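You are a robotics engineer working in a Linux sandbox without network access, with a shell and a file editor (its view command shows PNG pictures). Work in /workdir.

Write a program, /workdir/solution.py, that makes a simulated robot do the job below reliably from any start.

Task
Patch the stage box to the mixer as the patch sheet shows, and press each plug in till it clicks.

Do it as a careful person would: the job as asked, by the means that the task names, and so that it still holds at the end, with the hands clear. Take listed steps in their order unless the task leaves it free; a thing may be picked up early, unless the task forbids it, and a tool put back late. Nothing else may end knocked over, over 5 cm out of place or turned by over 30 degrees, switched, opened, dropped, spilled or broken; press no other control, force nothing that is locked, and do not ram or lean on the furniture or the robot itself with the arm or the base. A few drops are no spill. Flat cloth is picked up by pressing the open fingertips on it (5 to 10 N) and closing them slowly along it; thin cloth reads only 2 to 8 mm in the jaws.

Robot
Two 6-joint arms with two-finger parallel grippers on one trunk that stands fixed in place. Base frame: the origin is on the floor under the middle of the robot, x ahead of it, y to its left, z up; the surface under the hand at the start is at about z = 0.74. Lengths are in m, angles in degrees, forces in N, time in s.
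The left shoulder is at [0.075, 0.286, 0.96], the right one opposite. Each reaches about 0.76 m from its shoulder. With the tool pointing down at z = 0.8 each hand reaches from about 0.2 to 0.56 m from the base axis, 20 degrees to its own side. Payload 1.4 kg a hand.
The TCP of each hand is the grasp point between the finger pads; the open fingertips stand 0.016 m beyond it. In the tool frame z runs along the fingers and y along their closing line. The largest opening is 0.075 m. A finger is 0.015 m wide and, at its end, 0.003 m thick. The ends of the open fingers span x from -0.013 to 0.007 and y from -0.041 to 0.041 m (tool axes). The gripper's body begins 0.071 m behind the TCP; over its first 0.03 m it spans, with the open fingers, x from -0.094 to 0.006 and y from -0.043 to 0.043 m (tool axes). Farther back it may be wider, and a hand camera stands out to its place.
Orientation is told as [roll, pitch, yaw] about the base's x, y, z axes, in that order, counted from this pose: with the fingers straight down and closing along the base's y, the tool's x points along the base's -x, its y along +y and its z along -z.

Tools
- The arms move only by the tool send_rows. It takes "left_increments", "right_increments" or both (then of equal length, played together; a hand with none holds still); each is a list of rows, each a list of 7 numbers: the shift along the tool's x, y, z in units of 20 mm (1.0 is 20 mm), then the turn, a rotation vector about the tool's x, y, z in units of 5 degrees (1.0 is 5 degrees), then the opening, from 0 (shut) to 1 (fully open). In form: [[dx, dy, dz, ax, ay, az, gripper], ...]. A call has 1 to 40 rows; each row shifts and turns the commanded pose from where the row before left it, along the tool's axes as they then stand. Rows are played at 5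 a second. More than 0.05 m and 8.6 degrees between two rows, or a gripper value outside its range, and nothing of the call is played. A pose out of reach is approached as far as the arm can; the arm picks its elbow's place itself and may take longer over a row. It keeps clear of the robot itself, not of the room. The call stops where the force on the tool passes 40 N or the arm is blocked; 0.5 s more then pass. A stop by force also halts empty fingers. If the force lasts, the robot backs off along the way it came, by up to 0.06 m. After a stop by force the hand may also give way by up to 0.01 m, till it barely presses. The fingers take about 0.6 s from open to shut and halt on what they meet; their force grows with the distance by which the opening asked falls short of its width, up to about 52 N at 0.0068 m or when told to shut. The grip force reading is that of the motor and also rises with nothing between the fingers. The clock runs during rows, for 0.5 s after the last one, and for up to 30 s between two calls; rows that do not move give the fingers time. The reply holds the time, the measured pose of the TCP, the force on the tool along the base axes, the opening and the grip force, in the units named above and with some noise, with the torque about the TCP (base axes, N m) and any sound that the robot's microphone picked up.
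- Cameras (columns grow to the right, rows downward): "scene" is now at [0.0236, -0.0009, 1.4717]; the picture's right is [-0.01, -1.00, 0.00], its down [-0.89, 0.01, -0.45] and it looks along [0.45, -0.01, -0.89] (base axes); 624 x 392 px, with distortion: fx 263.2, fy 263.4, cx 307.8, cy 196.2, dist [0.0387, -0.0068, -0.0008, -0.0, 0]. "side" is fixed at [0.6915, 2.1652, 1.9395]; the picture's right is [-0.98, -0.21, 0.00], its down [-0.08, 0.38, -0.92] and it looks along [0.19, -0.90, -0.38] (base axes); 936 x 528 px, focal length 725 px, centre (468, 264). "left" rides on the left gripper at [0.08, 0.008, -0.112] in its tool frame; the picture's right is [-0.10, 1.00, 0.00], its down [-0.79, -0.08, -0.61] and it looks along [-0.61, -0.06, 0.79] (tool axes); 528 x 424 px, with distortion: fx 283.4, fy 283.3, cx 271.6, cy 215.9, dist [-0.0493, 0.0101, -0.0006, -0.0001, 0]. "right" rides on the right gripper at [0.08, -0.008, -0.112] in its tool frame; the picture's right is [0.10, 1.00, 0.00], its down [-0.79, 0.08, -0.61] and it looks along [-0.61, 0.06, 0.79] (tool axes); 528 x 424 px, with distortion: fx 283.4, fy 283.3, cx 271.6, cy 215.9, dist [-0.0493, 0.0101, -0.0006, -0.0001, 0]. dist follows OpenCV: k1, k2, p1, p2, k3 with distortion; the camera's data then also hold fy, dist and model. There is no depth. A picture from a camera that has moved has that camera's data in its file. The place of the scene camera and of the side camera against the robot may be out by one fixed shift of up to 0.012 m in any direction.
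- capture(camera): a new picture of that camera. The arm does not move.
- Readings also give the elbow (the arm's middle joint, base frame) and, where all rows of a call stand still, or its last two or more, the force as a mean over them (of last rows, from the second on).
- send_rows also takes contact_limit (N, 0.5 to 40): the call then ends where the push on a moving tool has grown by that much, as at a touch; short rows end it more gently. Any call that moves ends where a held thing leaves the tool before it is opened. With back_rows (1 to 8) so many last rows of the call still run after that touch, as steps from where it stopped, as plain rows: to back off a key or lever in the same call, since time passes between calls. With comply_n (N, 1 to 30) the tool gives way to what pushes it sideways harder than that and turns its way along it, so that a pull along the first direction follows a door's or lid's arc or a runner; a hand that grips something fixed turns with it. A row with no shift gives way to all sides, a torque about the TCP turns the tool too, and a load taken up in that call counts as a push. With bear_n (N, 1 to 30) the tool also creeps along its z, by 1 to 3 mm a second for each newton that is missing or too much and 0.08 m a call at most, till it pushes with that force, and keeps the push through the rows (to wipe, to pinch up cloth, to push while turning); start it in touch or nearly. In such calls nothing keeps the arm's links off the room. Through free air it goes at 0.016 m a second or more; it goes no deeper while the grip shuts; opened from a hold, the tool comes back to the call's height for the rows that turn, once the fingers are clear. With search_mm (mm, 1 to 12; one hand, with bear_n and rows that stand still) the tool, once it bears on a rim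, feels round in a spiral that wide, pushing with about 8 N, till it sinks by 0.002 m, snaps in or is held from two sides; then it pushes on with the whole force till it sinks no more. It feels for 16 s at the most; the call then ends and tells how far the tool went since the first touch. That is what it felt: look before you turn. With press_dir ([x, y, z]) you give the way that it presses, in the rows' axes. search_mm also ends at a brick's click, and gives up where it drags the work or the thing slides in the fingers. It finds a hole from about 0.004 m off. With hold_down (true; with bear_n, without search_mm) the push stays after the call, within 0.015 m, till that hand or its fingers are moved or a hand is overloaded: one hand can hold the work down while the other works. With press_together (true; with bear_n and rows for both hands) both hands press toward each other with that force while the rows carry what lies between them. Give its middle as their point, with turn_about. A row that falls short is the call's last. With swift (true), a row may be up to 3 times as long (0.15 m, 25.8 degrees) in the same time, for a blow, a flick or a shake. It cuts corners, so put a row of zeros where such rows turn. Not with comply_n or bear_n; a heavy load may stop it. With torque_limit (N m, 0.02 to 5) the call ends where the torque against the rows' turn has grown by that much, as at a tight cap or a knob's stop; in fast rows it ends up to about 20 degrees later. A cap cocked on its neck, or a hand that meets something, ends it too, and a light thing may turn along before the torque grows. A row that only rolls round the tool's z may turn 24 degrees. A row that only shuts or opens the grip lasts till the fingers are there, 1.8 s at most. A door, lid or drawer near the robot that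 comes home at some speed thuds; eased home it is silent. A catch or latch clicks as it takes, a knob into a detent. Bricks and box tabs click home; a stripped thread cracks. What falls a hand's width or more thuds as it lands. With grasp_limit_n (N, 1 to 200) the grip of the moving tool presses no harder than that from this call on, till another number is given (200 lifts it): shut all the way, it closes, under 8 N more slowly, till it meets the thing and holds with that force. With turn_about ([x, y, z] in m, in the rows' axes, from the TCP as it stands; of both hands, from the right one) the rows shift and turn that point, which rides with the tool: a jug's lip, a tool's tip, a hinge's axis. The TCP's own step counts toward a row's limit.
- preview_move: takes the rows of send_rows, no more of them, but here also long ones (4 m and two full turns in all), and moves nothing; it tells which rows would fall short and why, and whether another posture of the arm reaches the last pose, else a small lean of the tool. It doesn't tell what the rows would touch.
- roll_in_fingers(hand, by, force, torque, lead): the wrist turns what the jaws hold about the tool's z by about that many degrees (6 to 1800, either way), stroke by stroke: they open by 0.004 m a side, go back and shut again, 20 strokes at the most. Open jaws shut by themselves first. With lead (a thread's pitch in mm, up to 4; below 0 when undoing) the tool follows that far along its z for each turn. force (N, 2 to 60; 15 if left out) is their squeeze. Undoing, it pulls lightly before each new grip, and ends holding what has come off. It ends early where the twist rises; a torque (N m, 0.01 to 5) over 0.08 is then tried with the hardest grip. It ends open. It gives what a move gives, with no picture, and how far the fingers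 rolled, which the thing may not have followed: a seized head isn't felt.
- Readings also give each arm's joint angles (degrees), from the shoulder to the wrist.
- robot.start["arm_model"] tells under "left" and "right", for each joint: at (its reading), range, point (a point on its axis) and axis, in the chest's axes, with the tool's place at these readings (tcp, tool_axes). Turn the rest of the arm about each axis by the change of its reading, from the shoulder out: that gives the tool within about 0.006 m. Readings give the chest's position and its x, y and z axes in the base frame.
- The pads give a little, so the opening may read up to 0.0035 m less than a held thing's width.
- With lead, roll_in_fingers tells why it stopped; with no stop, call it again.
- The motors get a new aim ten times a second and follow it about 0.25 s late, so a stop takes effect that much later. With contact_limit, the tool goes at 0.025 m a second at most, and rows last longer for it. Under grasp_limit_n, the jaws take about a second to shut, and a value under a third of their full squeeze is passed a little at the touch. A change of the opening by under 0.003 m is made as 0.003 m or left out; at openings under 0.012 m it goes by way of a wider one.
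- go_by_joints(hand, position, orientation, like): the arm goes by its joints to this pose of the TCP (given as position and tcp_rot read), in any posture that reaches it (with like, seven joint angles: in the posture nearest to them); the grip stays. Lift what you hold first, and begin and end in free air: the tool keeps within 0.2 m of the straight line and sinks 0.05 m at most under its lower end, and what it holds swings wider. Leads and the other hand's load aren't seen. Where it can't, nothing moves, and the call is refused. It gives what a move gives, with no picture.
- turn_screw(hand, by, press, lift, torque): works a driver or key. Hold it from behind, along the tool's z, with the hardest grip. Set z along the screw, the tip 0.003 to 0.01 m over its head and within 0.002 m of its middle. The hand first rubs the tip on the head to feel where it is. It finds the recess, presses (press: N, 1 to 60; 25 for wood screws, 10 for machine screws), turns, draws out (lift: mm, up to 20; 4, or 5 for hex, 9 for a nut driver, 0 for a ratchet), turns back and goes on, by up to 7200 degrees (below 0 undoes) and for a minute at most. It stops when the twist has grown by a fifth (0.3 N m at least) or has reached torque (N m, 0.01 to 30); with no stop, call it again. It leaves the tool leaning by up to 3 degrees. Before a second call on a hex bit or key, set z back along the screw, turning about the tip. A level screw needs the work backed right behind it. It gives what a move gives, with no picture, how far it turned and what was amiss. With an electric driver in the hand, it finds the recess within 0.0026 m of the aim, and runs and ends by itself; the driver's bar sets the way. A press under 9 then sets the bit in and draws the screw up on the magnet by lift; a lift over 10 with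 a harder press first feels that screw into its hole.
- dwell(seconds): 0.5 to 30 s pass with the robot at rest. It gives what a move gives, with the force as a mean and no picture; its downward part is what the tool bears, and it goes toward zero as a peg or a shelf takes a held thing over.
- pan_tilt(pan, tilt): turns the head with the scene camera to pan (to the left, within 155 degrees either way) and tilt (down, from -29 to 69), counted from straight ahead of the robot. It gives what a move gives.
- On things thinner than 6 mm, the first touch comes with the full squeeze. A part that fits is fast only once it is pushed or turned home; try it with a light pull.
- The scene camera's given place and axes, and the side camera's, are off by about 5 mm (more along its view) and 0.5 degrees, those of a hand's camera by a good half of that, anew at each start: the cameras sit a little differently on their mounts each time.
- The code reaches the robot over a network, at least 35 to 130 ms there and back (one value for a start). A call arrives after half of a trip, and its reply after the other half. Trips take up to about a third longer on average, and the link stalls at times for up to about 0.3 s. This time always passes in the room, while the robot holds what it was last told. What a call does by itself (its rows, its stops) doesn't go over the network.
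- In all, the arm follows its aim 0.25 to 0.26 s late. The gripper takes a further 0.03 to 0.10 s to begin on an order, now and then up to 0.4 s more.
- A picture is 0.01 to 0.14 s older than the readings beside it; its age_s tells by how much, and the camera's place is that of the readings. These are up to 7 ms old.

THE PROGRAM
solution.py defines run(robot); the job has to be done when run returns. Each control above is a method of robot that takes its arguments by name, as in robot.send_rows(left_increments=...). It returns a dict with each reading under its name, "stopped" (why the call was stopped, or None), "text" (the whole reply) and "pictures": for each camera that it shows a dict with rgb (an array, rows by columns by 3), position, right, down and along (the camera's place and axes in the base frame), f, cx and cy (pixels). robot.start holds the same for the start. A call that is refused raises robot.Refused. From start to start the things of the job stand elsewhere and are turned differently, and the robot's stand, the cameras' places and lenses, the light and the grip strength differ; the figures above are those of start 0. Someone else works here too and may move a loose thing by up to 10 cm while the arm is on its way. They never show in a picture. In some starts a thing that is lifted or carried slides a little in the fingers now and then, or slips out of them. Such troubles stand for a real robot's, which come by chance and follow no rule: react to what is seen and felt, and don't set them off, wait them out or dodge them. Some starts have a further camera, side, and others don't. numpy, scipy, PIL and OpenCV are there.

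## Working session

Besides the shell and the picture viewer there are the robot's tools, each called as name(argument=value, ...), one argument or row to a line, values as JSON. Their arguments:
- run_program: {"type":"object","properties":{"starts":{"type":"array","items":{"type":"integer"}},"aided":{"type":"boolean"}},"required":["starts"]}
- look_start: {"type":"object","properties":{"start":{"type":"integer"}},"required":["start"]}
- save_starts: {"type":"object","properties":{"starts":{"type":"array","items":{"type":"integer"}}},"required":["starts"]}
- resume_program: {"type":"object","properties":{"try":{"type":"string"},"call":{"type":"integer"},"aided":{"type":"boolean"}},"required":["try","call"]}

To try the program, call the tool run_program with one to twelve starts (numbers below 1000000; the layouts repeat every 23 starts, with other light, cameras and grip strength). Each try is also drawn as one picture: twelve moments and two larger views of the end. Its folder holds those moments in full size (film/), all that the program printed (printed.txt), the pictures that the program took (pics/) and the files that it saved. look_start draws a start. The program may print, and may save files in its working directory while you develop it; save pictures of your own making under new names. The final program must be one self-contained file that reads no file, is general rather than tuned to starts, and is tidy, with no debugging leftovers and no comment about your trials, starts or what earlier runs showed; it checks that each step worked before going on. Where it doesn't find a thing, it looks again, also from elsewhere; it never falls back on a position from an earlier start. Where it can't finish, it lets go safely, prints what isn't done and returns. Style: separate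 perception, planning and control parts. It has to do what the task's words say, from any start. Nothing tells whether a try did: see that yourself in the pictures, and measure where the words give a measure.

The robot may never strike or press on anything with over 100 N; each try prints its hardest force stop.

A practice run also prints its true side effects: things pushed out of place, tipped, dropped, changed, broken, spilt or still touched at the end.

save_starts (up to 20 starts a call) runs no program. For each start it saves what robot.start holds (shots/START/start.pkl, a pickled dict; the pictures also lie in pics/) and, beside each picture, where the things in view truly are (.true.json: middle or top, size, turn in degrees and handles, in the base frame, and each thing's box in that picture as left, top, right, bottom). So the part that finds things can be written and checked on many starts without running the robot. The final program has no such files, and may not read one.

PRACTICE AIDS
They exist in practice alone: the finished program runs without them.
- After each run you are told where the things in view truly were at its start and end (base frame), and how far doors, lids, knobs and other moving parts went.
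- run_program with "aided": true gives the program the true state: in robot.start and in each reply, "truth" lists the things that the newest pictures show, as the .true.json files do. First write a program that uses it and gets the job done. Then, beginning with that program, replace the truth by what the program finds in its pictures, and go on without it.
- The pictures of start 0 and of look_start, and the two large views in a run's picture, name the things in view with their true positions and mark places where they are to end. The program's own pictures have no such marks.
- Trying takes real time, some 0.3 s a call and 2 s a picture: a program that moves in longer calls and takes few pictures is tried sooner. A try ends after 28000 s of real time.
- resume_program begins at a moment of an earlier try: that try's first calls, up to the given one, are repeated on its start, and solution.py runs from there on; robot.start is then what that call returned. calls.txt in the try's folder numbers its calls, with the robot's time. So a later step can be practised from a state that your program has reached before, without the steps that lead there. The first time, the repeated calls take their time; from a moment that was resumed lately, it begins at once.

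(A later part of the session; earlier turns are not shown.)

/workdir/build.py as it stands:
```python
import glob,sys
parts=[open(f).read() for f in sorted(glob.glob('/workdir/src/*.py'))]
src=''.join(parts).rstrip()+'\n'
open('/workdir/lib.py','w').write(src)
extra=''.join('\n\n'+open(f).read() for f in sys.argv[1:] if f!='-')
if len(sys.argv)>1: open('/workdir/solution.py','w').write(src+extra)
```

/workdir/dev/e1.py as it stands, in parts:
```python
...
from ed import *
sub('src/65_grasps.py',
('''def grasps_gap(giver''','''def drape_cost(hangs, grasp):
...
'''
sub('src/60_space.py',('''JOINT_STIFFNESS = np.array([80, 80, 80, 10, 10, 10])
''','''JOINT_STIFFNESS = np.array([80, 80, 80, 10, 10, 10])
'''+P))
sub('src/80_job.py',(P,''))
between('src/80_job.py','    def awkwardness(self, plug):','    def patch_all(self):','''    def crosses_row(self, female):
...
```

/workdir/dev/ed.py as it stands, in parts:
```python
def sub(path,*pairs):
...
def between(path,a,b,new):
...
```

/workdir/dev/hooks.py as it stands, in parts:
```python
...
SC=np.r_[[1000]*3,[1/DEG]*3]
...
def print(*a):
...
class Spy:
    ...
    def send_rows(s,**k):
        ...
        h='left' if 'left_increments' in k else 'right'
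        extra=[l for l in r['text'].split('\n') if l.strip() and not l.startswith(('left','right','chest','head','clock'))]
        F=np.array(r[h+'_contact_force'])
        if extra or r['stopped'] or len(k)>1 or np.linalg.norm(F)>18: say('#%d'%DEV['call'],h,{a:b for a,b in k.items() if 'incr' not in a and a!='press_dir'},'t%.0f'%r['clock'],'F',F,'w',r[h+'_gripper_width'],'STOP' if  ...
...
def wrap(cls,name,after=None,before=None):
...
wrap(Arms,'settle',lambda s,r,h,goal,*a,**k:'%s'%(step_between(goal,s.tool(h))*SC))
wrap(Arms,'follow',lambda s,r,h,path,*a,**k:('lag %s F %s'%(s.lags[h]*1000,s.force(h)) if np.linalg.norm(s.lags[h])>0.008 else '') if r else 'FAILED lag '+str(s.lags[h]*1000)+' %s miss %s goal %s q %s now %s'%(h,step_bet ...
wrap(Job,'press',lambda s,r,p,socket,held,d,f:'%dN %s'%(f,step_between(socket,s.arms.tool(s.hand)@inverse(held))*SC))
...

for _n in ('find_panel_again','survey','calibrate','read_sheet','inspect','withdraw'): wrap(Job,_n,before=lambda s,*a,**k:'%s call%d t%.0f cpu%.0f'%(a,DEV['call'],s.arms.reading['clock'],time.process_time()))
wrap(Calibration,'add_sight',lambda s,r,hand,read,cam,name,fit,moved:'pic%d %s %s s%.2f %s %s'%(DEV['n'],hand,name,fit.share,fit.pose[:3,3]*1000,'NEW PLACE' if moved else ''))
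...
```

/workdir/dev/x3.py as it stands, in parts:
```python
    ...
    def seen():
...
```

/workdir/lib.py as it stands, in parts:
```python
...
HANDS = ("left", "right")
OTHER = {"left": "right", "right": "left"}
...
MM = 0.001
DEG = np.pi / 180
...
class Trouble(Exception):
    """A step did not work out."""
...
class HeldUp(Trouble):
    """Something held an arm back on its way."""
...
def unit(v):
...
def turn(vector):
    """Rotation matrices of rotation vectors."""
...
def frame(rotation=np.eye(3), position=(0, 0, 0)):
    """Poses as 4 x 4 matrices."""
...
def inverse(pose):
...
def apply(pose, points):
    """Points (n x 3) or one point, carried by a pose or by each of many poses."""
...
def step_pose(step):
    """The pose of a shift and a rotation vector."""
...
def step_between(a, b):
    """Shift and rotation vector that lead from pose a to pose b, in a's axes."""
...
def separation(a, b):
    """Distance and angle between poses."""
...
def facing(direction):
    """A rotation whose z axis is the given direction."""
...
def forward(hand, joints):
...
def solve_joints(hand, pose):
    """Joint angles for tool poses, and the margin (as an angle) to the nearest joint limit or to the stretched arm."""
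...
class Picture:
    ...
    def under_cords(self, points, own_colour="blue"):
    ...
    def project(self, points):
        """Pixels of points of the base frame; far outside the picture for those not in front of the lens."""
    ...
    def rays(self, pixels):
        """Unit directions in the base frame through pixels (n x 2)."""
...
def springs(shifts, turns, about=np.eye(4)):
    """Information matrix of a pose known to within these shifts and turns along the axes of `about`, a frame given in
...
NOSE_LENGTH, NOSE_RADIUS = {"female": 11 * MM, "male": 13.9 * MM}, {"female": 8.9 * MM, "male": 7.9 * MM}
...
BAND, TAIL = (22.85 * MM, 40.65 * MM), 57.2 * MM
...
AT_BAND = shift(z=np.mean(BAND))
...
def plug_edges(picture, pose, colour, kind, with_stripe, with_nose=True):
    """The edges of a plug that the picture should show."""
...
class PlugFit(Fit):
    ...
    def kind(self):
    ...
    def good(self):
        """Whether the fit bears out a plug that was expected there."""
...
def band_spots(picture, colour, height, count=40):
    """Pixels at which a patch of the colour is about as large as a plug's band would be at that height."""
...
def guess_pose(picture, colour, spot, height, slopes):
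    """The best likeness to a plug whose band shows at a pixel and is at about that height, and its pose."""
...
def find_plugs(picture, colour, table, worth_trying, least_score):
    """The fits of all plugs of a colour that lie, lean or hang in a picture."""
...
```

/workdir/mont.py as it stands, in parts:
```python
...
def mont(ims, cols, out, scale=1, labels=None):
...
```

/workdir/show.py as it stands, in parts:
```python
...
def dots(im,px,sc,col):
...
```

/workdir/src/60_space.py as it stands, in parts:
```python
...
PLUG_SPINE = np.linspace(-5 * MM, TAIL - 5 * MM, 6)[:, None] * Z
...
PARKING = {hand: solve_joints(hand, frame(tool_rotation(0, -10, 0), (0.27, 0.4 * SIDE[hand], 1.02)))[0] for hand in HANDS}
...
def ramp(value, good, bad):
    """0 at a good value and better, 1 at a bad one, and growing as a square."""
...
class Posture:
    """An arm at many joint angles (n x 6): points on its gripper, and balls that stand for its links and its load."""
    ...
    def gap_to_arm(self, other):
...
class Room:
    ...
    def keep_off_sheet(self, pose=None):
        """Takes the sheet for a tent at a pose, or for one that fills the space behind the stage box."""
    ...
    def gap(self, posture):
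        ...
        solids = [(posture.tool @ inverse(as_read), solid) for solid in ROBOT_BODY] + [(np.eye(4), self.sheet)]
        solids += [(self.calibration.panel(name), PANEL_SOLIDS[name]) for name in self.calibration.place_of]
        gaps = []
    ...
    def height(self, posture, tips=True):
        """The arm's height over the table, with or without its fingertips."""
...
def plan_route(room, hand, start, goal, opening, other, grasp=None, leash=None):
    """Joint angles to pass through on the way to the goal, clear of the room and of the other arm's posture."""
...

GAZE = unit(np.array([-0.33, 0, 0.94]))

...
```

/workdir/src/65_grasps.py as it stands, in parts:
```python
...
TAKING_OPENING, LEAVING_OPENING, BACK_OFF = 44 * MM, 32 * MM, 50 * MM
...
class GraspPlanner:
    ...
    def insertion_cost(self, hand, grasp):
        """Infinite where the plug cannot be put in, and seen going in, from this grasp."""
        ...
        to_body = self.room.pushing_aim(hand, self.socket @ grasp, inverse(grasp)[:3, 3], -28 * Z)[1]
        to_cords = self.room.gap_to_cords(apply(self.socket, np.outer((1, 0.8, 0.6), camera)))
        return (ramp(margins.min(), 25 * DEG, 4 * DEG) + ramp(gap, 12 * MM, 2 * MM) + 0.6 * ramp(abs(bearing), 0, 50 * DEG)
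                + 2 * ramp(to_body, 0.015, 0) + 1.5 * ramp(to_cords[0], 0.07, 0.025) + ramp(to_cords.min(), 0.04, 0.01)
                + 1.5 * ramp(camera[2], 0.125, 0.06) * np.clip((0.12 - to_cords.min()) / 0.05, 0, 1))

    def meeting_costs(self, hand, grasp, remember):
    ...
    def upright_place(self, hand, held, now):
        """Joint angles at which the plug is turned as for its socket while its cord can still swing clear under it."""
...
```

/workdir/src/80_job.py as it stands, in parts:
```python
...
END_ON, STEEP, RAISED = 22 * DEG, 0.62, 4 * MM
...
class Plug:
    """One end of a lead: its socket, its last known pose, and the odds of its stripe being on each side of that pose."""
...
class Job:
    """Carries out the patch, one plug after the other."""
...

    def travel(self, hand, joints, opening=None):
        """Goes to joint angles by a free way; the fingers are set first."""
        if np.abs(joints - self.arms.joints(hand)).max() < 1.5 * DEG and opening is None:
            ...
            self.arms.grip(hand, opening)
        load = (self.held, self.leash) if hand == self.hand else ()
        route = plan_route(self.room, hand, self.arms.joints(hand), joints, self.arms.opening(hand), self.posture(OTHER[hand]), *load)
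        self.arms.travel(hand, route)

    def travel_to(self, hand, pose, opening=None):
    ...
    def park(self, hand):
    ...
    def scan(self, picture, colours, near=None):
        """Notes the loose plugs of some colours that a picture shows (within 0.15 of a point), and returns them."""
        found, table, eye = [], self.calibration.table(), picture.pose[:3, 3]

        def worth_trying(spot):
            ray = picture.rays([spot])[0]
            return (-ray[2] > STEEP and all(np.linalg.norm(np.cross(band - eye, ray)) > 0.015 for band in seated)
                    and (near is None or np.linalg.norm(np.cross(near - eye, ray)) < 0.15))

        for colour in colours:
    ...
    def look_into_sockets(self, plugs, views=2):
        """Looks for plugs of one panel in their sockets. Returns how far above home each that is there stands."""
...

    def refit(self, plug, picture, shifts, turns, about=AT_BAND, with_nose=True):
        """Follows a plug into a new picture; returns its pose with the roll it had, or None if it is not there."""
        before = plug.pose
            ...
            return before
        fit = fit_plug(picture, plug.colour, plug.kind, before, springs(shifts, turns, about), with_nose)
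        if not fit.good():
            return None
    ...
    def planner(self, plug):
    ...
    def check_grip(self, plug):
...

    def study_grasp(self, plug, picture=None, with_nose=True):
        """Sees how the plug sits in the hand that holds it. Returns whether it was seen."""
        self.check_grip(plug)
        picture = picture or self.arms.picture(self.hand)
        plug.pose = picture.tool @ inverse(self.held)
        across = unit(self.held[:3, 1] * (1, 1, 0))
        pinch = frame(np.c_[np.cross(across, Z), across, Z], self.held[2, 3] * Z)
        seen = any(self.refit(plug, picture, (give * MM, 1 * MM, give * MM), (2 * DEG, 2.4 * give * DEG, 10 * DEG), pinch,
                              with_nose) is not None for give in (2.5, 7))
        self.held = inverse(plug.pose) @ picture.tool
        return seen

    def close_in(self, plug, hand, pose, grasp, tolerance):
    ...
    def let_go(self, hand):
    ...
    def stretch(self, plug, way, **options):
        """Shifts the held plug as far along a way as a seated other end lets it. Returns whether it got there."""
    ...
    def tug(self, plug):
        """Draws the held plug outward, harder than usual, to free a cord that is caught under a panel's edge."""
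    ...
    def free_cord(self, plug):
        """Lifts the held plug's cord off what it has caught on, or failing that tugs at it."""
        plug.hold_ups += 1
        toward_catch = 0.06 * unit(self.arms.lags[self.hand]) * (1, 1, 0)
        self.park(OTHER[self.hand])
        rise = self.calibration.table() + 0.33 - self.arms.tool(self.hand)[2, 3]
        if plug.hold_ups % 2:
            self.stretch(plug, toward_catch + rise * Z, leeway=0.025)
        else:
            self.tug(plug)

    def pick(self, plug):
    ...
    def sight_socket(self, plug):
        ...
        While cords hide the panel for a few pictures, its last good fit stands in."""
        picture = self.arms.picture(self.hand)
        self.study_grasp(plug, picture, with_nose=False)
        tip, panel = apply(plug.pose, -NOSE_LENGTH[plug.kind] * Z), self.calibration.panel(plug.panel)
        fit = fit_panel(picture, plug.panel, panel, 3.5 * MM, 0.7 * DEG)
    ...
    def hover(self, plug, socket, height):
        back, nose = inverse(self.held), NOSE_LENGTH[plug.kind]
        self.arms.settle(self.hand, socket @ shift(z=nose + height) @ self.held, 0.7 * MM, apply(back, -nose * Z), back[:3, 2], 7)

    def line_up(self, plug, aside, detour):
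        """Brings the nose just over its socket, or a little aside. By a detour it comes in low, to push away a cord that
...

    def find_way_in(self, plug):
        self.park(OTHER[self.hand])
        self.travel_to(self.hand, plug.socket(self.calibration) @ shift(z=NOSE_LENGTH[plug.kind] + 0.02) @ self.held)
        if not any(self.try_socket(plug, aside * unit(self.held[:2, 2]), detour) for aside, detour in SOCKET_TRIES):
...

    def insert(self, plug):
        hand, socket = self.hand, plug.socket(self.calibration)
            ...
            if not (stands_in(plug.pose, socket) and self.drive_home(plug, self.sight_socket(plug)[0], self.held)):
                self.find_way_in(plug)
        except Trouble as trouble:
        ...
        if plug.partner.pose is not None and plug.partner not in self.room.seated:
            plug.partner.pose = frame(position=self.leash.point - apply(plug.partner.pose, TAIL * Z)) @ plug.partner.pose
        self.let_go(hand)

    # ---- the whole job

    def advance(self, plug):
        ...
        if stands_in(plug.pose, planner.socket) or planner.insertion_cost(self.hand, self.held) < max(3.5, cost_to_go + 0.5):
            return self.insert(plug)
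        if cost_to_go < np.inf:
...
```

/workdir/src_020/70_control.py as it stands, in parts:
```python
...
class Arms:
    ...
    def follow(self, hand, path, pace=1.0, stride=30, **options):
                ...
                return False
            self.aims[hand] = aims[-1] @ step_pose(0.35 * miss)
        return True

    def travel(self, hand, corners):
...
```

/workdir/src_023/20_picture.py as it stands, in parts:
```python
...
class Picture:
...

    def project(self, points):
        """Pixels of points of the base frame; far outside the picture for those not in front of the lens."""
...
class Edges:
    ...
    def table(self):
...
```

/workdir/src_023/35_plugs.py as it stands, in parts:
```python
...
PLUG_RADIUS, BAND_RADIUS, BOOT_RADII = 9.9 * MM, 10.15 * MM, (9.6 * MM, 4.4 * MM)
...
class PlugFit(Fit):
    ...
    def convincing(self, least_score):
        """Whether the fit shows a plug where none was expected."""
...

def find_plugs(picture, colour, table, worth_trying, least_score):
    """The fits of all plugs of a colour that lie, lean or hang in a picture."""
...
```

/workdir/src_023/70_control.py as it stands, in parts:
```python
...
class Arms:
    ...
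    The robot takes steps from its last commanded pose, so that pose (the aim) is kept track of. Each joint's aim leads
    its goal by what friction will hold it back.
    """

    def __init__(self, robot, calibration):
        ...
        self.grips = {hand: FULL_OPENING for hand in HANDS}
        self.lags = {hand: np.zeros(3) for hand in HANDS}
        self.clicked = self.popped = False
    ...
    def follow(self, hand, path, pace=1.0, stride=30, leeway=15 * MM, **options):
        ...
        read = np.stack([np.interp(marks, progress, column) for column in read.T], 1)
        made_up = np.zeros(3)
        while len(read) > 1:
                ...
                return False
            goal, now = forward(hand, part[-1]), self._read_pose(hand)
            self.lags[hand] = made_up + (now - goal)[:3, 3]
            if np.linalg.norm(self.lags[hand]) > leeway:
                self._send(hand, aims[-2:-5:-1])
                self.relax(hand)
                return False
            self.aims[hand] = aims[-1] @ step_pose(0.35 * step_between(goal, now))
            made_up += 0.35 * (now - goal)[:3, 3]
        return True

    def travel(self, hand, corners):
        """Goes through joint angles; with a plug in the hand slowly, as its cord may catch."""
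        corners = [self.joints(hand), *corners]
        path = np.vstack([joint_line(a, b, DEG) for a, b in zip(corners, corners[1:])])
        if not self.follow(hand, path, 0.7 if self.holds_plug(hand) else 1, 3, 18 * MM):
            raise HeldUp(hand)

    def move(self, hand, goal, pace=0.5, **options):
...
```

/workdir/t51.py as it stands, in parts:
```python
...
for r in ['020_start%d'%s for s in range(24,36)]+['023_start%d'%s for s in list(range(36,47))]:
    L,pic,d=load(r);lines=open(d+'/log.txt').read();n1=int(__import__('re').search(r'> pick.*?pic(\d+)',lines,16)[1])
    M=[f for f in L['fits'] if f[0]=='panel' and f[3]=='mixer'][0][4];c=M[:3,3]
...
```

```bash
cd /workdir && cat > dev/e2.py <<'E'
import sys;sys.path.insert(0,'dev')
from ed import *
sub('src/70_control.py',
('self.lags = {hand: np.zeros(3) for hand in HANDS}','self.lags = {hand: np.zeros((2, 3)) for hand in HANDS}'),
('made_up = np.zeros(3)','made_up = np.zeros((2, 3))'),
('''            goal, now = forward(hand, part[-1]), self._read_pose(hand)
            self.lags[hand] = made_up + (now - goal)[:3, 3]
            if np.linalg.norm(self.lags[hand]) > leeway:
''','''            goal = forward(hand, part[-1])
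            miss = step_between(goal, self._read_pose(hand))
            self.lags[hand] = made_up + miss.reshape(2, 3) @ goal[:3, :3].T
            if np.linalg.norm(self.lags[hand][0]) > leeway:
'''),
('''            self.aims[hand] = aims[-1] @ step_pose(0.35 * step_between(goal, now))
            made_up += 0.35 * (now - goal)[:3, 3]
''','''            self.aims[hand] = aims[-1] @ step_pose(0.35 * miss)
            made_up += 0.35 * (self.lags[hand] - made_up)
'''),
('''    its goal by what friction will hold it back.
''','''    its goal by what friction will hold it back. A lag is the shift and the turn by which a tool was last held off its way.
'''),
('''    def travel(self, hand, corners):
        """Goes through joint angles; with a plug in the hand slowly, as its cord may catch."""''','''    def travel(self, hand, corners, stride):
        """Goes through joint angles; with a plug in the hand slowly, as its cord may catch. Returns whether it got there."""'''),
('''        if not self.follow(hand, path, 0.7 if self.holds_plug(hand) else 1, 3, 18 * MM):
            raise HeldUp(hand)
''','''        return self.follow(hand, path, 0.7 if self.holds_plug(hand) else 1, stride, 18 * MM)
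'''))
sub('src/60_space.py',
('''GAZE = unit(''','''def plan_giving_way(room, hand, tool, lag, other, random):
    """Joint angles at which a hand is turned far the way that a cord has pulled it, so that the cord can slide off."""
    wish = 0.02 * unit(lag[0]), 55 * DEG * unit(unit(lag[1]) + random.normal(0, 0.3, 3))
    changes = random.normal(0, 1, (2, 500, 3)) * random.uniform(0, 1, (500, 1))
    poses = frame(turn(wish[1] + 0.5 * changes[1]) @ tool[:3, :3], tool[:3, 3] + wish[0] + 0.03 * changes[0])
    joints, margins = solve_joints(hand, poses)
    posture = Posture(hand, joints, LEAVING_OPENING)
    gap = np.minimum(np.minimum(room.gap(posture), room.height(posture)), posture.gap_to_arm(other))
    return joints[np.argmin(np.linalg.norm(changes, axis=(0, 2)) + 9 * ramp(gap, 0.015, 0.005) + 9 * ramp(margins, 8 * DEG, 3 * DEG))]


GAZE = unit('''))
sub('src/65_grasps.py',
('''        to_cords = self.room''','''        to_leash = unit((apply(inverse(self.socket), self.leash.point)) * (1, 1, 0))
        to_cords = self.room'''),
('''                + 1.5 * ramp(camera[2], 0.125, 0.06) * np.clip((0.12 - to_cords.min()) / 0.05, 0, 1))''',
'''                + 1.5 * ramp(camera[2], 0.125, 0.06) * np.clip((0.12 - to_cords.min()) / 0.05, 0, 1)
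                + ramp(unit(camera * (1, 1, 0)) @ to_leash, 0, 0.9))'''))
sub('src/80_job.py',
('''    def travel(self, hand, joints, opening=None):
        """Goes to joint angles by a free way; the fingers are set first."""''','''    def travel(self, hand, joints, opening=None, stride=3):
        """Goes to joint angles by a free way; the fingers are set first. An empty hand works free of a cord that has
        hooked on."""'''),
('''        load = (self.held, self.leash) if hand == self.hand else ()
        route = plan_route(self.room, hand, self.arms.joints(hand), joints, self.arms.opening(hand), self.posture(OTHER[hand]), *load)
        self.arms.travel(hand, route)
''','''        for _ in range(6):
            if self.arms.travel(hand, self.route(hand, joints), stride):
                return
            if hand == self.hand:
                break
            self.give_way(hand)
            stride = 1
        raise HeldUp(hand)

    def route(self, hand, joints):
        load = (self.held, self.leash) if hand == self.hand else ()
        return plan_route(self.room, hand, self.arms.joints(hand), joints, self.arms.opening(hand), self.posture(OTHER[hand]), *load)

    def give_way(self, hand):
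        joints = plan_giving_way(self.room, hand, self.arms.tool(hand), self.arms.lags[hand], self.posture(OTHER[hand]), self.random)
        with suppress(Trouble):
            self.arms.travel(hand, self.route(hand, joints), 2)
'''),
('''    def refit(self, plug, picture, shifts, turns, about=AT_BAND, with_nose=True):
        """Follows a plug into a new picture; returns its pose with the roll it had, or None if it is not there."""''',
'''    def refit(self, plug, picture, shifts, turns, about=AT_BAND, at_socket=False):
        """Follows a plug into a new picture; returns its pose with the roll it had, or None if it is not seen. At its
        socket its nose need not show, but its stripe has to."""'''),
('''springs(shifts, turns, about), with_nose)
        if not fit.good():''','''springs(shifts, turns, about), not at_socket)
        if not fit.good() or at_socket and not fit.with_stripe:'''),
('''    def study_grasp(self, plug, picture=None, with_nose=True):
        """Sees how the plug sits in the hand that holds it. Returns whether it was seen."""
        self.check_grip(plug)
        picture = picture or self.arms.picture(self.hand)
''','''    def study_grasp(self, plug, at_socket=False):
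        """Sees how the plug sits in the hand that holds it, and returns the picture. Behind a cord it is not taken to
        have slipped far."""
        self.check_grip(plug)
        picture = self.arms.picture(self.hand)
'''),
('''        seen = any(self.refit(plug, picture, (give * MM, 1 * MM, give * MM), (2 * DEG, 2.4 * give * DEG, 10 * DEG), pinch,
                              with_nose) is not None for give in (2.5, 7))
        self.held = inverse(plug.pose) @ picture.tool
        return seen
''','''        hidden = at_socket and picture.under_cords(apply(plug.pose, PLUG_SPINE[1:]), plug.colour).any()
        for give in (0.8,) if hidden else (2.5, 7):
            if self.refit(plug, picture, (give * MM, MM, give * MM), (2 * DEG, 2.4 * give * DEG, 10 * DEG), pinch, at_socket) is not None:
                break
        self.held = inverse(plug.pose) @ picture.tool
        return picture
'''),
('''        picture = self.arms.picture(self.hand)
        self.study_grasp(plug, picture, with_nose=False)
''','''        picture = self.study_grasp(plug, at_socket=True)
'''),
('''        back, nose = inverse(self.held), NOSE_LENGTH[plug.kind]
''','''        back, nose = inverse(self.held), NOSE_LENGTH[plug.kind]
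        if separation(socket, self.arms.tool(self.hand) @ back)[1] > 25 * DEG:
            raise Trouble(f"the {plug} has turned in the fingers")
'''),
('''        """Lifts the held plug's cord off what it has caught on, or failing that tugs at it."""
        plug.hold_ups += 1
        toward_catch = 0.06 * unit(self.arms.lags[self.hand]) * (1, 1, 0)
''','''        """Tries in turn to lift the held plug's cord off what it has caught on, to tug it free, and to turn the hand
        out of a cord."""
        plug.hold_ups += 1
        toward_catch = 0.06 * unit(self.arms.lags[self.hand][0]) * (1, 1, 0)
'''),
('''        if plug.hold_ups % 2:
            self.stretch(plug, toward_catch + rise * Z, leeway=0.025)
        else:
            self.tug(plug)
''','''        if plug.hold_ups % 3 == 1:
            self.stretch(plug, toward_catch + rise * Z, leeway=0.025)
        elif plug.hold_ups % 3 == 2:
            self.tug(plug)
        else:
            self.give_way(self.hand)
'''),
('''    def find_way_in(self, plug):
        self.park(OTHER[self.hand])
''','''    def find_way_in(self, plug, planner):
        self.park(OTHER[self.hand])
        self.travel(self.hand, planner.upright_place(self.hand, self.held, plug.pose))
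        self.study_grasp(plug)
        if planner.insertion_cost(self.hand, self.held) == np.inf:
            raise Trouble(f"the {plug} has turned in the fingers")
'''),
('''    def insert(self, plug):''','''    def insert(self, plug, planner):'''),
('self.find_way_in(plug)','self.find_way_in(plug, planner)'),
('return self.insert(plug)','return self.insert(plug, planner)'),
('''plug.partner.pose, TAIL * Z)) @ plug.partner.pose
        self.let_go(hand)
''','''plug.partner.pose, TAIL * Z)) @ plug.partner.pose
        self.let_go(hand)
        self.travel(hand, PARKING[hand], stride=1)
'''))
sub('dev/hooks.py',("s.lags[h]*1000,s.force(h)) if np.linalg.norm(s.lags[h])>0.008","s.lags[h][0]*1000,s.force(h)) if np.linalg.norm(s.lags[h][0])>0.008"),("str(s.lags[h]*1000)","str(s.lags[h].ravel()*SC)"),("'inspect','withdraw')","'inspect','withdraw','give_way')"),
("not l.startswith(('left','right','chest','head','clock'))]\n        F=","not l.startswith(('left','right','chest','head','clock','stops so'))]\n        F="))
E
python3 dev/e2.py && python3 build.py && cat > mkresume.py <<'E'
"""python3 mkresume.py RUN pic body.py: a dev program that rebuilds the job's state at a picture and runs body(job,P)"""
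from show import *
import base64,re,os
L,pic,d=load(sys.argv[1]);n=int(sys.argv[2]);log=open(d+'/log.txt').read();log=log[:log.index('pic%d '%(n+1))] if 'pic%d '%(n+1) in log else log
cal=dict(L['cal']);first={}
for i,nm in enumerate(re.findall(r'add_sight pic\d+ \w+ (mixer|stage box).*NEW PLACE',log)): first[nm]=i
cal['place_of']=first
poses={'%s %s plug'%(f[3],f[4]):f[5] for f in L['fits'] if f[0]=='plug' and f[1]<=n}
seated=re.findall(r'> drive_home (\w+ \w+ plug)',log)
blob=base64.b64encode(pickle.dumps((cal,poses,seated)))
src=open('dev/hooks.py').read()+open(sys.argv[3]).read()+'''
def _run(robot):
    import base64
    cal,poses,seated=pickle.loads(base64.b64decode(%r));job=Job(robot);job.calibration.__dict__.update(cal);job.room.keep_off_sheet();P={}
    for col,a,b in [('red','A','3'),('blue','B','1'),('yellow','C','6'),('green','E','2'),('orange','F','5')]:
        ends=[Plug(col,'female',a),Plug(col,'male',b)];ends[0].partner,ends[1].partner=ends[::-1];job.plugs+=ends
        for e in ends: e.pose=poses.get(str(e));P[col[0]+e.kind[0].upper()]=e
    job.room.seated=[p for s in dict.fromkeys(seated) for p in job.plugs if str(p)==s]
    for h in HANDS: job.arms.grips[h]=0 if job.arms.opening(h)<0.022 else job.arms.opening(h)
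    body(job,P)
'''%blob
open('dev/_resume.py','w').write(src);os.system('python3 build.py dev/_resume.py')
E
cat > dev/b1.py <<'E'
def body(job,P):
    h=[h for h in HANDS if job.arms.holds_plug(h)][0]
    job.arms.relax(h);job.let_go(h);job.arms.picture(h)
    wrap(Job,'give_way',lambda s,r,h:s.arms.picture(h).n)
    job.travel(h,PARKING[h],stride=1);job.look_into_sockets(job.room.seated[-1:])
E
python3 mkresume.py 023_start46 44 dev/b1.py
```

```text
(no output)
```

resume_program(
  try="023_start46",
  call=206,
)

```text
start 46: the program ran to its end; ended at 325 s after 27 calls; force stops 0; side effects: none; picture: runs/025_start46/film.png
truly, at the start (base frame, m): red lead middle [0.552, -0.407, 0.744]; red female plug middle [0.408, -0.423, 0.75], turned 101.0 degrees; red male plug middle [0.421, -0.471, 0.75], turned -52.0 degrees; blue lead middle [0.509, 0.07, 0.744]; blue female plug middle [0.367, 0.098, 0.75], turned -86.0 degrees; blue male plug middle [0.365, 0.048, 0.75], turned 72.0 degrees; yellow lead middle [0.391, 0.282, 0.745]; yellow female plug middle [0.259, 0.342, 0.75], turned -106.0 degrees; yellow male plug middle [0.246, 0.293, 0.75], turned -107.0 degrees; green lead middle [0.391, -0.358, 0.744]; green female plug middle [0.254, -0.309, 0.75], turned -94.0 degrees; green male plug middle [0.244, -0.358, 0.75], turned -83.0 degrees; orange lead middle [0.431, 0.263, 0.748]; orange female plug middle [0.288, 0.232, 0.75], turned 8.0 degrees; orange male plug middle [0.311, 0.185, 0.75], turned -71.0 degrees; six channel mixer middle [0.329, -0.131, 0.77], turned -87.0 degrees
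truly, at the end (base frame, m): red lead middle [0.552, -0.407, 0.744]; red female plug middle [0.408, -0.423, 0.75], turned 101.0 degrees; red male plug middle [0.421, -0.471, 0.75], turned -52.0 degrees; blue lead middle [0.495, -0.096, 0.869]; blue female plug middle [0.511, -0.06, 0.817], turned 2.0 degrees; blue male plug middle [0.389, -0.019, 0.817], turned 2.0 degrees; yellow lead middle [0.391, 0.282, 0.745]; yellow female plug middle [0.259, 0.342, 0.75], turned -106.0 degrees; yellow male plug middle [0.246, 0.293, 0.75], turned -107.0 degrees; green lead middle [0.391, -0.358, 0.744]; green female plug middle [0.254, -0.309, 0.75], turned -94.0 degrees; green male plug middle [0.244, -0.358, 0.75], turned -83.0 degrees; orange lead middle [0.431, 0.263, 0.748]; orange female plug middle [0.288, 0.232, 0.75], turned 8.0 degrees; orange male plug middle [0.311, 0.185, 0.75], turned -71.0 degrees; six channel mixer middle [0.329, -0.131, 0.77], turned -87.0 degrees
SEATED 2
```

```bash
cd /workdir && cut -c1-140 runs/025*/log.txt | head -30
```

```text
follow FAILED lag [ -7.8  -5.9 -15.1  -1.4   2.6  -0.2] right miss [10.3 -1.7 36.6 -0.   1.7  0. ] goal [469.2 -84.2 879.8] q [ 27.9  24.4 1
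follow FAILED lag [-11.2  -1.3 -17.3  -1.4   3.3   0.4] right miss [-163.8  312.5  178.6  -12.1  -23.3  -27.2] goal [ 270. -400. 1020.] q [-
> give_way ('right',) call10 t302 cpu1
 follow FAILED lag [-20.6  -6.9 -34.3  -2.8   6.7   0.7] right miss [-14.2 -10.1 -29.1  -0.9 -37.6   4.7] goal [445.8 -85.4 848.8] q [30.4 5
give_way 2
follow FAILED lag [-11.1  -3.8 -18.   -1.7   3.2   0.2] right miss [-165.1  316.4  171.   -13.   -23.7  -27.4] goal [ 270. -400. 1020.] q [-
> give_way ('right',) call17 t309 cpu1
give_way 3
pic4 stage box share 0.94 n246/261 [ 1.   2.  -0.6  0.2  0.   0.1]
pic4 left fit blue female share 0.82 n64 sc2.3 fr0.41 st1 [-0.8 -0.8  1.9  3.1  1.1 -4.5] 
look_into_sockets {'blue female plug': np.float64(1.9)}
!! SEATED 2
```

```bash
cd /workdir && sed -i 's/self.arms.travel(hand, self.route(hand, joints), 2)/self.arms.travel(hand, self.route(hand, joints), 1)/' src/80_job.py && python3 build.py >/dev/null && cat > t53.py <<'E'
from show import *
import lib
np.set_printoptions(precision=2,suppress=True,linewidth=200)
fp=lib.fit_plug
def spy(p,c,k,prior,*a,**kw):
    f=fp(p,c,k,prior,*a,**kw);px=p.project(apply(prior,AT_BAND[:3,3]))
    if np.linalg.norm(px-PX)<15: print('  fit',px,'sh%.2f n%d sc%.2f fr%.2f'%(f.share,f.count,f.score,f.front),f.pose[:3,3]*1000,f.pose[:3,2])
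    return f
lib.fit_plug=spy
for run,n,col,PX in [('023_start42',188,'red',(388,80)),('023_start42',199,'red',(353,178)),('023_start44',144,'yellow',(226,112))]:
    L,pic,d=load(run);p=pic(n);PX=np.array(PX);sp=band_spots(p,col,0.765);print(run,n,len(sp),'steep',-p.rays([PX])[0][2])
    G=[(guess_pose(p,col,s,0.75,[0])[0],guess_pose(p,col,s,0.79,np.array([-30,0,40])*DEG)[0],s) for s in sp];G.sort(key=lambda g:-max(g[:2]))
    for i,g in enumerate(G):
        if np.linalg.norm(g[2]-PX)<15: print(' rank',i,g)
    print(len(find_plugs(p,col,0.74,lambda s:True,2.3)))
E
python3 t53.py
```

```text
023_start42 188 36 steep 0.9079398832050304
 rank 1 (np.float64(2.5819365248569977), np.float64(3.3769206644805227), (388, 79))
  fit [385.19  75.24] sh0.24 n15 sc2.76 fr0.35 [ 360.33 -156.83  750.09] [ 0.35 -0.94 -0.06]
  fit [388.21  78.58] sh0.36 n22 sc2.99 fr0.33 [ 343.69 -182.96  783.08] [ 0.87 -0.49  0.03]
0
023_start42 199 35 steep 0.8753094665023841
 rank 1 (np.float64(2.462365983934749), np.float64(3.155217528924684), (355, 175))
 rank 29 (np.float64(1.9353359395172447), np.float64(1.9710286638405903), (354, 189))
  fit [355.1  170.86] sh0.32 n20 sc1.59 fr0.36 [ 361.33 -154.27  751.57] [ 0.48 -0.88 -0.06]
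  fit [354.95 175.02] sh0.26 n19 sc2.47 fr0.32 [ 335.12 -205.07  826.27] [ 0.88 -0.26 -0.41]
0
023_start44 144 25 steep 0.8502348104316706
 rank 0 (np.float64(3.2475867279072586), np.float64(3.328938055284949), (228, 112))
  fit [230.28 109.39] sh0.38 n23 sc2.87 fr0.41 [467.81  88.73 750.04] [ 0.64 -0.77 -0.08]
  fit [230.67 108.94] sh0.57 n36 sc2.77 fr0.35 [513.56  38.35 638.74] [ 0.57 -0.55  0.61]
0
```

```bash
cd /workdir && cat > t54.py <<'E'
from show import *
import time
from multiprocessing import Pool
np.set_printoptions(precision=0,suppress=True,linewidth=200)
C=[('023_start42',188,232,'red'),('023_start44',144,190,'yellow'),('023_start43',129,148,'yellow'),('023_start37',161,205,'red'),('023_start36',123,149,'blue'),('023_start45',122,134,'yellow')]
def one(c):
    run,a,b,col=c;L,pic,d=load(run);out=[];t=time.process_time()
    for n in range(a,b+1):
        p=pic(n)
        for f in find_plugs(p,col,0.74,lambda s:-p.rays([s])[0][2]>0.62,2.3): out.append((apply(f.pose,22*MM*Z),n,f))
    txt='%s %.1fs/pic'%(run[-2:],(time.process_time()-t)/(b-a+1))
    while out:
        g=[o for o in out if np.linalg.norm(o[0]-out[0][0])<0.025];out=[o for o in out if np.linalg.norm(o[0]-g[0][0])>=0.025]
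        txt+='\n   %s x%d %s sh%.2f sc%.1f ax%.1f first %d'%(g[0][0]*1000,len(g),''.join((o[2].kind() or '?')[0] for o in g),np.mean([o[2].share for o in g]),np.mean([o[2].score for o in g]),g[0][2].pose[2,2],g[0][1])
    return txt
if __name__=='__main__':
    for t in Pool(2).map(one,C,1): print(t)
E
python3 t54.py
```

```text
42 2.5s/pic
   [ 499. -128.  784.] x2 ff sh0.82 sc2.6 ax1.0 first 189
44 1.7s/pic
   [480.  79. 780.] x4 mmmm sh0.85 sc3.4 ax1.0 first 147
   [574. -55. 789.] x3 mmm sh0.75 sc2.7 ax0.9 first 158
   [503.  59. 736.] x1 m sh0.85 sc2.8 ax1.0 first 158
   [474.  79. 815.] x1 m sh0.78 sc2.4 ax0.7 first 169
   [552. -44. 803.] x1 m sh0.78 sc3.2 ax1.0 first 180
43 0.6s/pic
   [ 527. -182.  746.] x2 ff sh0.82 sc2.4 ax0.3 first 132
   [555. -72. 811.] x2 fm sh0.88 sc3.9 ax1.0 first 139
   [ 487. -122.  800.] x2 mm sh0.89 sc3.9 ax0.5 first 147
37 1.8s/pic
   [ 471. -136.  749.] x1 f sh0.74 sc2.9 ax0.0 first 177
36 3.0s/pic
45 0.5s/pic
   [537. 159. 749.] x2 mm sh0.77 sc3.4 ax-0.0 first 130
   [510.  14. 792.] x1 f sh0.72 sc3.3 ax1.0 first 130
```

```bash
cd /workdir && cat > dev/e3.py <<'E'
import sys;sys.path.insert(0,'dev')
from ed import *
between('src/35_plugs.py','def find_plugs(',None,'''def fit_at_spot(picture, colour, spot, table, least_score):
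    """The fit of a plug whose band shows at a pixel, or None. It may lie on the table, or else lean or hang higher up."""
    lying = springs((2.5 * MM, 4 * MM, 4 * MM), (10 * DEG, 4 * DEG, 1.0), AT_BAND)
    guess = guess_pose(picture, colour, spot, table + PLUG_RADIUS, [0])[1]
    fit = fit_plug(picture, colour, None, guess, lying, least_score=least_score - 0.1)
    best, bar = (fit, fit.merit + 12) if fit.convincing(least_score) else (None, -np.inf)
    if best and best.share > 0.85:
        return best
    guesses = [guess_pose(picture, colour, spot, table + height, np.array([-35, 0, 35, 70]) * DEG) for height in (0.03, 0.055, 0.08, 0.105)]
    for score, guess in sorted(guesses, key=lambda pair: -pair[0]):
        if score > least_score - 0.2 and not (best and best.share > 0.85):
            sight = frame(guess[:3, :3].T @ facing(picture.rays([spot])[0]), AT_BAND[:3, 3])
            fit = fit_plug(picture, colour, None, guess, springs((4 * MM, 4 * MM, 0.012), 17 * DEG, sight), least_score=least_score + 0.2)
            if fit.convincing(least_score) and fit.merit > bar and apply(fit.pose, AT_BAND[:3, 3])[2] > table:
                best, bar = fit, fit.merit
    return best


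def find_plugs(picture, colour, table, worth_trying, least_score):
    """The fits of all plugs of a colour that show at spots of a picture which are worth trying."""
    scores = {spot: guess_pose(picture, colour, spot, table + 0.03, np.array([-30, 0, 40]) * DEG)[0]
              for spot in band_spots(picture, colour, table + 0.025) if worth_trying(spot)}
    found = []
    for spot in sorted(scores, key=scores.get, reverse=True)[:8]:
        if scores[spot] > 1.7 and all(picture.off_ray(spot, apply(fit.pose, AT_BAND[:3, 3])) > 0.012 for fit in found):
            fit = fit_at_spot(picture, colour, spot, table, least_score)
            if fit and all(np.linalg.norm(fit.pose[:3, 3] - known.pose[:3, 3]) > 0.015 for known in found):
                found.append(fit)
    return found


''')
sub('src/20_picture.py',('''    def project(self, points):''','''    def off_ray(self, pixel, point):
        """How far a point is from the line of sight through a pixel."""
        return np.linalg.norm(np.cross(point - self.pose[:3, 3], self.rays([pixel])[0]))

    def project(self, points):'''))
sub('src/80_job.py',('''        found, table, eye = [], self.calibration.table(), picture.pose[:3, 3]
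''','''        found, table = [], self.calibration.table()
'''),('''            ray = picture.rays([spot])[0]
            return (-ray[2] > STEEP and all(np.linalg.norm(np.cross(band - eye, ray)) > 0.015 for band in seated)
                    and (near is None or np.linalg.norm(np.cross(near - eye, ray)) < 0.15))
''','''            return (-picture.rays([spot])[0, 2] > STEEP and all(picture.off_ray(spot, band) > 0.015 for band in seated)
                    and (near is None or picture.off_ray(spot, near) < 0.15))
'''))
E
python3 dev/e3.py && python3 build.py && python3 t54.py; grep -n "class Fit" -A14 src/20_picture.py; grep -n "def fit_pose" -A42 src/20_picture.py
```

```text
42 4.2s/pic
   [ 481. -148.  813.] x5 fffff sh0.78 sc2.8 ax1.0 first 188
   [ 500. -127.  783.] x1 f sh0.81 sc2.7 ax1.0 first 189
   [ 469. -163.  834.] x2 ff sh0.76 sc3.5 ax1.0 first 221
   [ 365. -220.  802.] x1 f sh0.74 sc2.3 ax-0.2 first 230
44 2.5s/pic
   [488.  67. 759.] x11 fmmmffmfmmm sh0.79 sc3.3 ax1.0 first 145
   [476.  93. 799.] x7 mmmmmmm sh0.81 sc3.0 ax1.0 first 147
   [553. -41. 817.] x4 mfmm sh0.79 sc2.9 ax1.0 first 168
   [602. -89. 776.] x1 f sh0.73 sc2.3 ax-0.8 first 169
   [480.  72. 782.] x2 ff sh0.81 sc2.9 ax1.0 first 172
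   [470.  46. 804.] x1 f sh0.89 sc2.8 ax1.0 first 173
43 0.9s/pic
   [ 527. -182.  746.] x2 ff sh0.82 sc2.4 ax0.3 first 132
   [554. -73. 813.] x2 ff sh0.94 sc3.9 ax1.0 first 139
   [ 478. -113.  816.] x3 fmm sh0.85 sc3.9 ax0.5 first 143
37 3.2s/pic
   [446.  10. 815.] x2 ff sh0.79 sc2.8 ax1.0 first 167
   [ 471. -136.  749.] x1 f sh0.74 sc2.9 ax0.0 first 177
36 4.9s/pic
   [381.  42. 812.] x5 fffff sh0.84 sc2.9 ax1.0 first 127
   [513.   3. 802.] x1 f sh0.77 sc2.7 ax1.0 first 138
45 0.7s/pic
   [537. 159. 749.] x2 mm sh0.77 sc3.4 ax-0.0 first 130
   [498.  40. 822.] x2 ff sh0.82 sc3.1 ax1.0 first 130
171:class Fit:
172-    """A fitted pose, its information matrix (for a shift and a turn in its own axes), and how many of the model's
173-    edges in view were found."""
174-
175-    def __init__(self, pose, information, count, expected):
176-        self.pose, self.information, self.count, self.expected = pose, information, count, expected
177-        self.share = count / max(expected, 1)
178-        self.merit = count - 0.6 * (expected - count)
179-
180-    def covariance(self):
181-        return np.linalg.inv(self.information + np.diag([1.0] * 3 + [0.1] * 3))
182-
183-
184-def fit_pose(picture, model, pose, stiffness, reaches, prior=None):
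185-    """Fits the pose of a model to its edges in a picture.
184:def fit_pose(picture, model, pose, stiffness, reaches, prior=None):
185-    """Fits the pose of a model to its edges in a picture.
186-
187-    `model(pose)` gives the edges to look for. The pose is drawn toward `prior` (else toward where it starts) with the
188-    information matrix `stiffness`. Bright areas spread a little in a picture, which is fitted too.
189-    """
190-    prior = pose if prior is None else prior
191-    usual_spread = spread = 0.1
192-    for reach in reaches:
193-        edges = model(pose)
194-        if len(edges) < 12:
195-            return Fit(pose, np.zeros((6, 6)), 0.0, 0.0)
196-        normal, found, weight = find_edges(picture, pose, edges, reach)
197-        target = picture.project(apply(pose, edges[:, :3])) + found[:, None] * normal
198-        signed = 1.0 * (edges[:, 13] == 0)
199-        for _ in range(3):
200-            points = apply(pose, edges[:, :3])
201-            pixels = picture.project(points + 1e-5 * np.r_[np.zeros((1, 3)), pose[:3, :3].T][:, None])
202-            error = ((pixels[0] - target) * normal).sum(1) - spread * signed
203-            slope = ((pixels[1:] - pixels[0]) * normal).sum(2).T / 1e-5
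204-            jacobian = np.c_[slope, np.cross(edges[:, :3], slope), -signed]
205-            trust = weight / (1 + (error / (0.15 + 0.15 * reach)) ** 2) / 0.4 ** 2
206-            data = jacobian.T @ (jacobian * trust[:, None]) + np.diag([0] * 6 + [0.15 ** -2])
207-            pull = jacobian.T @ (error * trust) + np.r_[stiffness @ step_between(prior, pose),
208-                                                        (spread - usual_spread) * 0.15 ** -2]
209-            step = -np.linalg.solve(data + np.pad(stiffness, (0, 1)), pull)
210-            pose, spread = pose @ step_pose(step[:6]), spread + step[6]
211-    matched = edges[(weight > 0.2 * edges[:, 12]) & (np.abs(error) < 0.9), 12].sum()
212-    return Fit(pose, data[:6, :6] - np.outer(data[6, :6], data[6, :6]) / data[6, 6], matched, edges[:, 12].sum())
213-
214-
215-def springs(shifts, turns, about=np.eye(4)):
216-    """Information matrix of a pose known to within these shifts and turns along the axes of `about`, a frame given in
217-    the pose's own frame."""
218-    back = about[:3, :3].T
219-    carry = np.zeros((6, 6))
220-    carry[:3, :3] = carry[3:, 3:] = back
221-    carry[:3, 3:] = back @ np.cross(np.eye(3), about[:3, 3]).T
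222-    spreads = np.r_[np.broadcast_to(shifts, 3), np.broadcast_to(turns, 3)]
223-    return carry.T @ np.diag(spreads ** -2.0) @ carry
224-
225-
226-def finger_edges():
```

```bash
cd /workdir && cat > t53.py <<'E'
from show import *
import lib
np.set_printoptions(precision=2,suppress=True,linewidth=200)
fp=lib.fit_plug;ims=[]
def spy(p,c,k,prior,*a,**kw):
    f=fp(p,c,k,prior,*a,**kw)
    print('  fit','sh%.2f n%d sc%.2f fr%.2f'%(f.share,f.count,f.score,f.front),f.pose[:3,3]*1000,f.pose[:3,2])
    im=cv2.resize(np.ascontiguousarray(p.rgb[...,::-1]),None,fx=3,fy=3,interpolation=cv2.INTER_CUBIC);dots(im,p.project(apply(f.pose,plug_edges(p,f.pose,c,f.kind() or 'female',f.with_stripe)[:,:3])),3,(255,255,0))
    x,y=PX*3;ims.append(im[y-130:y+130,x-150:x+150])
    return f
lib.fit_plug=spy
for run,n,col,PX in [('023_start42',188,'red',(388,79)),('023_start42',199,'red',(355,175))]:
    L,pic,d=load(run);p=pic(n);PX=np.array(PX);print(run,n);fit_at_spot(p,col,tuple(PX),0.74,2.3)
mont(ims,5,'v/a.png',1,['']*len(ims))
E
python3 t53.py; grep -n "def find_edges" -A32 src/20_picture.py
```

```text
023_start42 188
  fit sh0.24 n15 sc2.76 fr0.35 [ 360.33 -156.83  750.09] [ 0.35 -0.94 -0.06]
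  fit sh0.35 n32 sc2.85 fr0.34 [ 342.93 -192.68  780.93] [ 0.94 -0.29  0.2 ]
  fit sh0.36 n24 sc3.04 fr0.36 [ 333.03 -205.95  828.67] [ 0.91 -0.29 -0.29]
  fit sh0.26 n15 sc3.17 fr0.37 [ 380.45 -207.66  840.8 ] [-0.68 -0.73  0.1 ]
  fit sh0.38 n34 sc2.54 fr0.34 [ 342.7  -190.34  775.86] [ 0.97 -0.06 -0.26]
023_start42 199
  fit sh0.32 n20 sc1.59 fr0.36 [ 361.33 -154.27  751.57] [ 0.48 -0.88 -0.06]
  fit sh0.34 n29 sc2.05 fr0.24 [ 334.68 -241.78  855.22] [ 0.77  0.39 -0.5 ]
  fit sh0.38 n24 sc2.16 fr0.30 [ 340.91 -181.87  784.49] [ 0.9  -0.36 -0.25]
  fit sh0.27 n24 sc2.64 fr0.29 [ 332.49 -215.02  824.38] [ 0.97 -0.05 -0.22]
  fit sh0.34 n29 sc2.65 fr0.32 [ 343.11 -183.08  785.01] [ 0.95 -0.32  0.06]
144:def find_edges(picture, pose, edges, reach):
145-    """Looks for each model edge along its normal in the picture.
146-
147-    Returns the normals, how far along them (in pixels) the edges were found, and weights (0: not found).
148-    """
149-    points = apply(pose, edges[:, :3])
150-    pixels = picture.project(points)
151-    tangent = unit(picture.project(points + 1e-4 * edges[:, 3:6] @ pose[:3, :3].T) - pixels)
152-    normal = np.c_[tangent[:, 1], -tangent[:, 0]]
153-    brighter = picture.project(points + 1e-4 * edges[:, 6:9] @ pose[:3, :3].T) - pixels
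154-    normal *= np.where((brighter * normal).sum(1) < 0, -1, 1)[:, None]
155-    offsets = np.arange(-reach - 1.5, reach + 1.51, 0.5)
156-    line = pixels[:, None] + offsets[:, None] * normal[:, None]
157-    light = sum(picture.sample(line + k * tangent[:, None], method=cv2.INTER_CUBIC) for k in (-0.7, 0.7)) / 2
158-    profile = (light * edges[:, None, 9:12]).sum(-1)
159-    slope, offsets = profile[:, 2:] - profile[:, :-2], offsets[1:-1]
160-    slope = np.where(edges[:, 13:14] > 0, np.abs(slope), slope)
161-    contrast = slope / np.sqrt(np.maximum(light.max(-1)[:, 1:-1], 0) + 0.02)
162-    peak = (slope[:, 1:-1] >= slope[:, :-2]) & (slope[:, 1:-1] > slope[:, 2:])
163-    merit = peak * np.minimum(contrast[:, 1:-1], 0.25) * np.exp(-(offsets[1:-1] / reach) ** 2)
164-    rows, best = np.arange(len(edges)), merit.argmax(1) + 1
165-    before, at, after = (slope[rows, best + k] for k in (-1, 0, 1))
166-    found = offsets[best] + 0.25 * (before - after) / np.minimum(before - 2 * at + after, -1e-9)
167-    weight = np.clip((contrast[rows, best] - 0.02) / 0.08, 0, 1) * (merit.max(1) > 0)
168-    return normal, found, weight * edges[:, 12] * picture.inside(pixels, reach + 2)
169-
170-
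171-class Fit:
172-    """A fitted pose, its information matrix (for a shift and a turn in its own axes), and how many of the model's
173-    edges in view were found."""
174-
175-    def __init__(self, pose, information, count, expected):
176-        self.pose, self.information, self.count, self.expected = pose, information, count, expected
```

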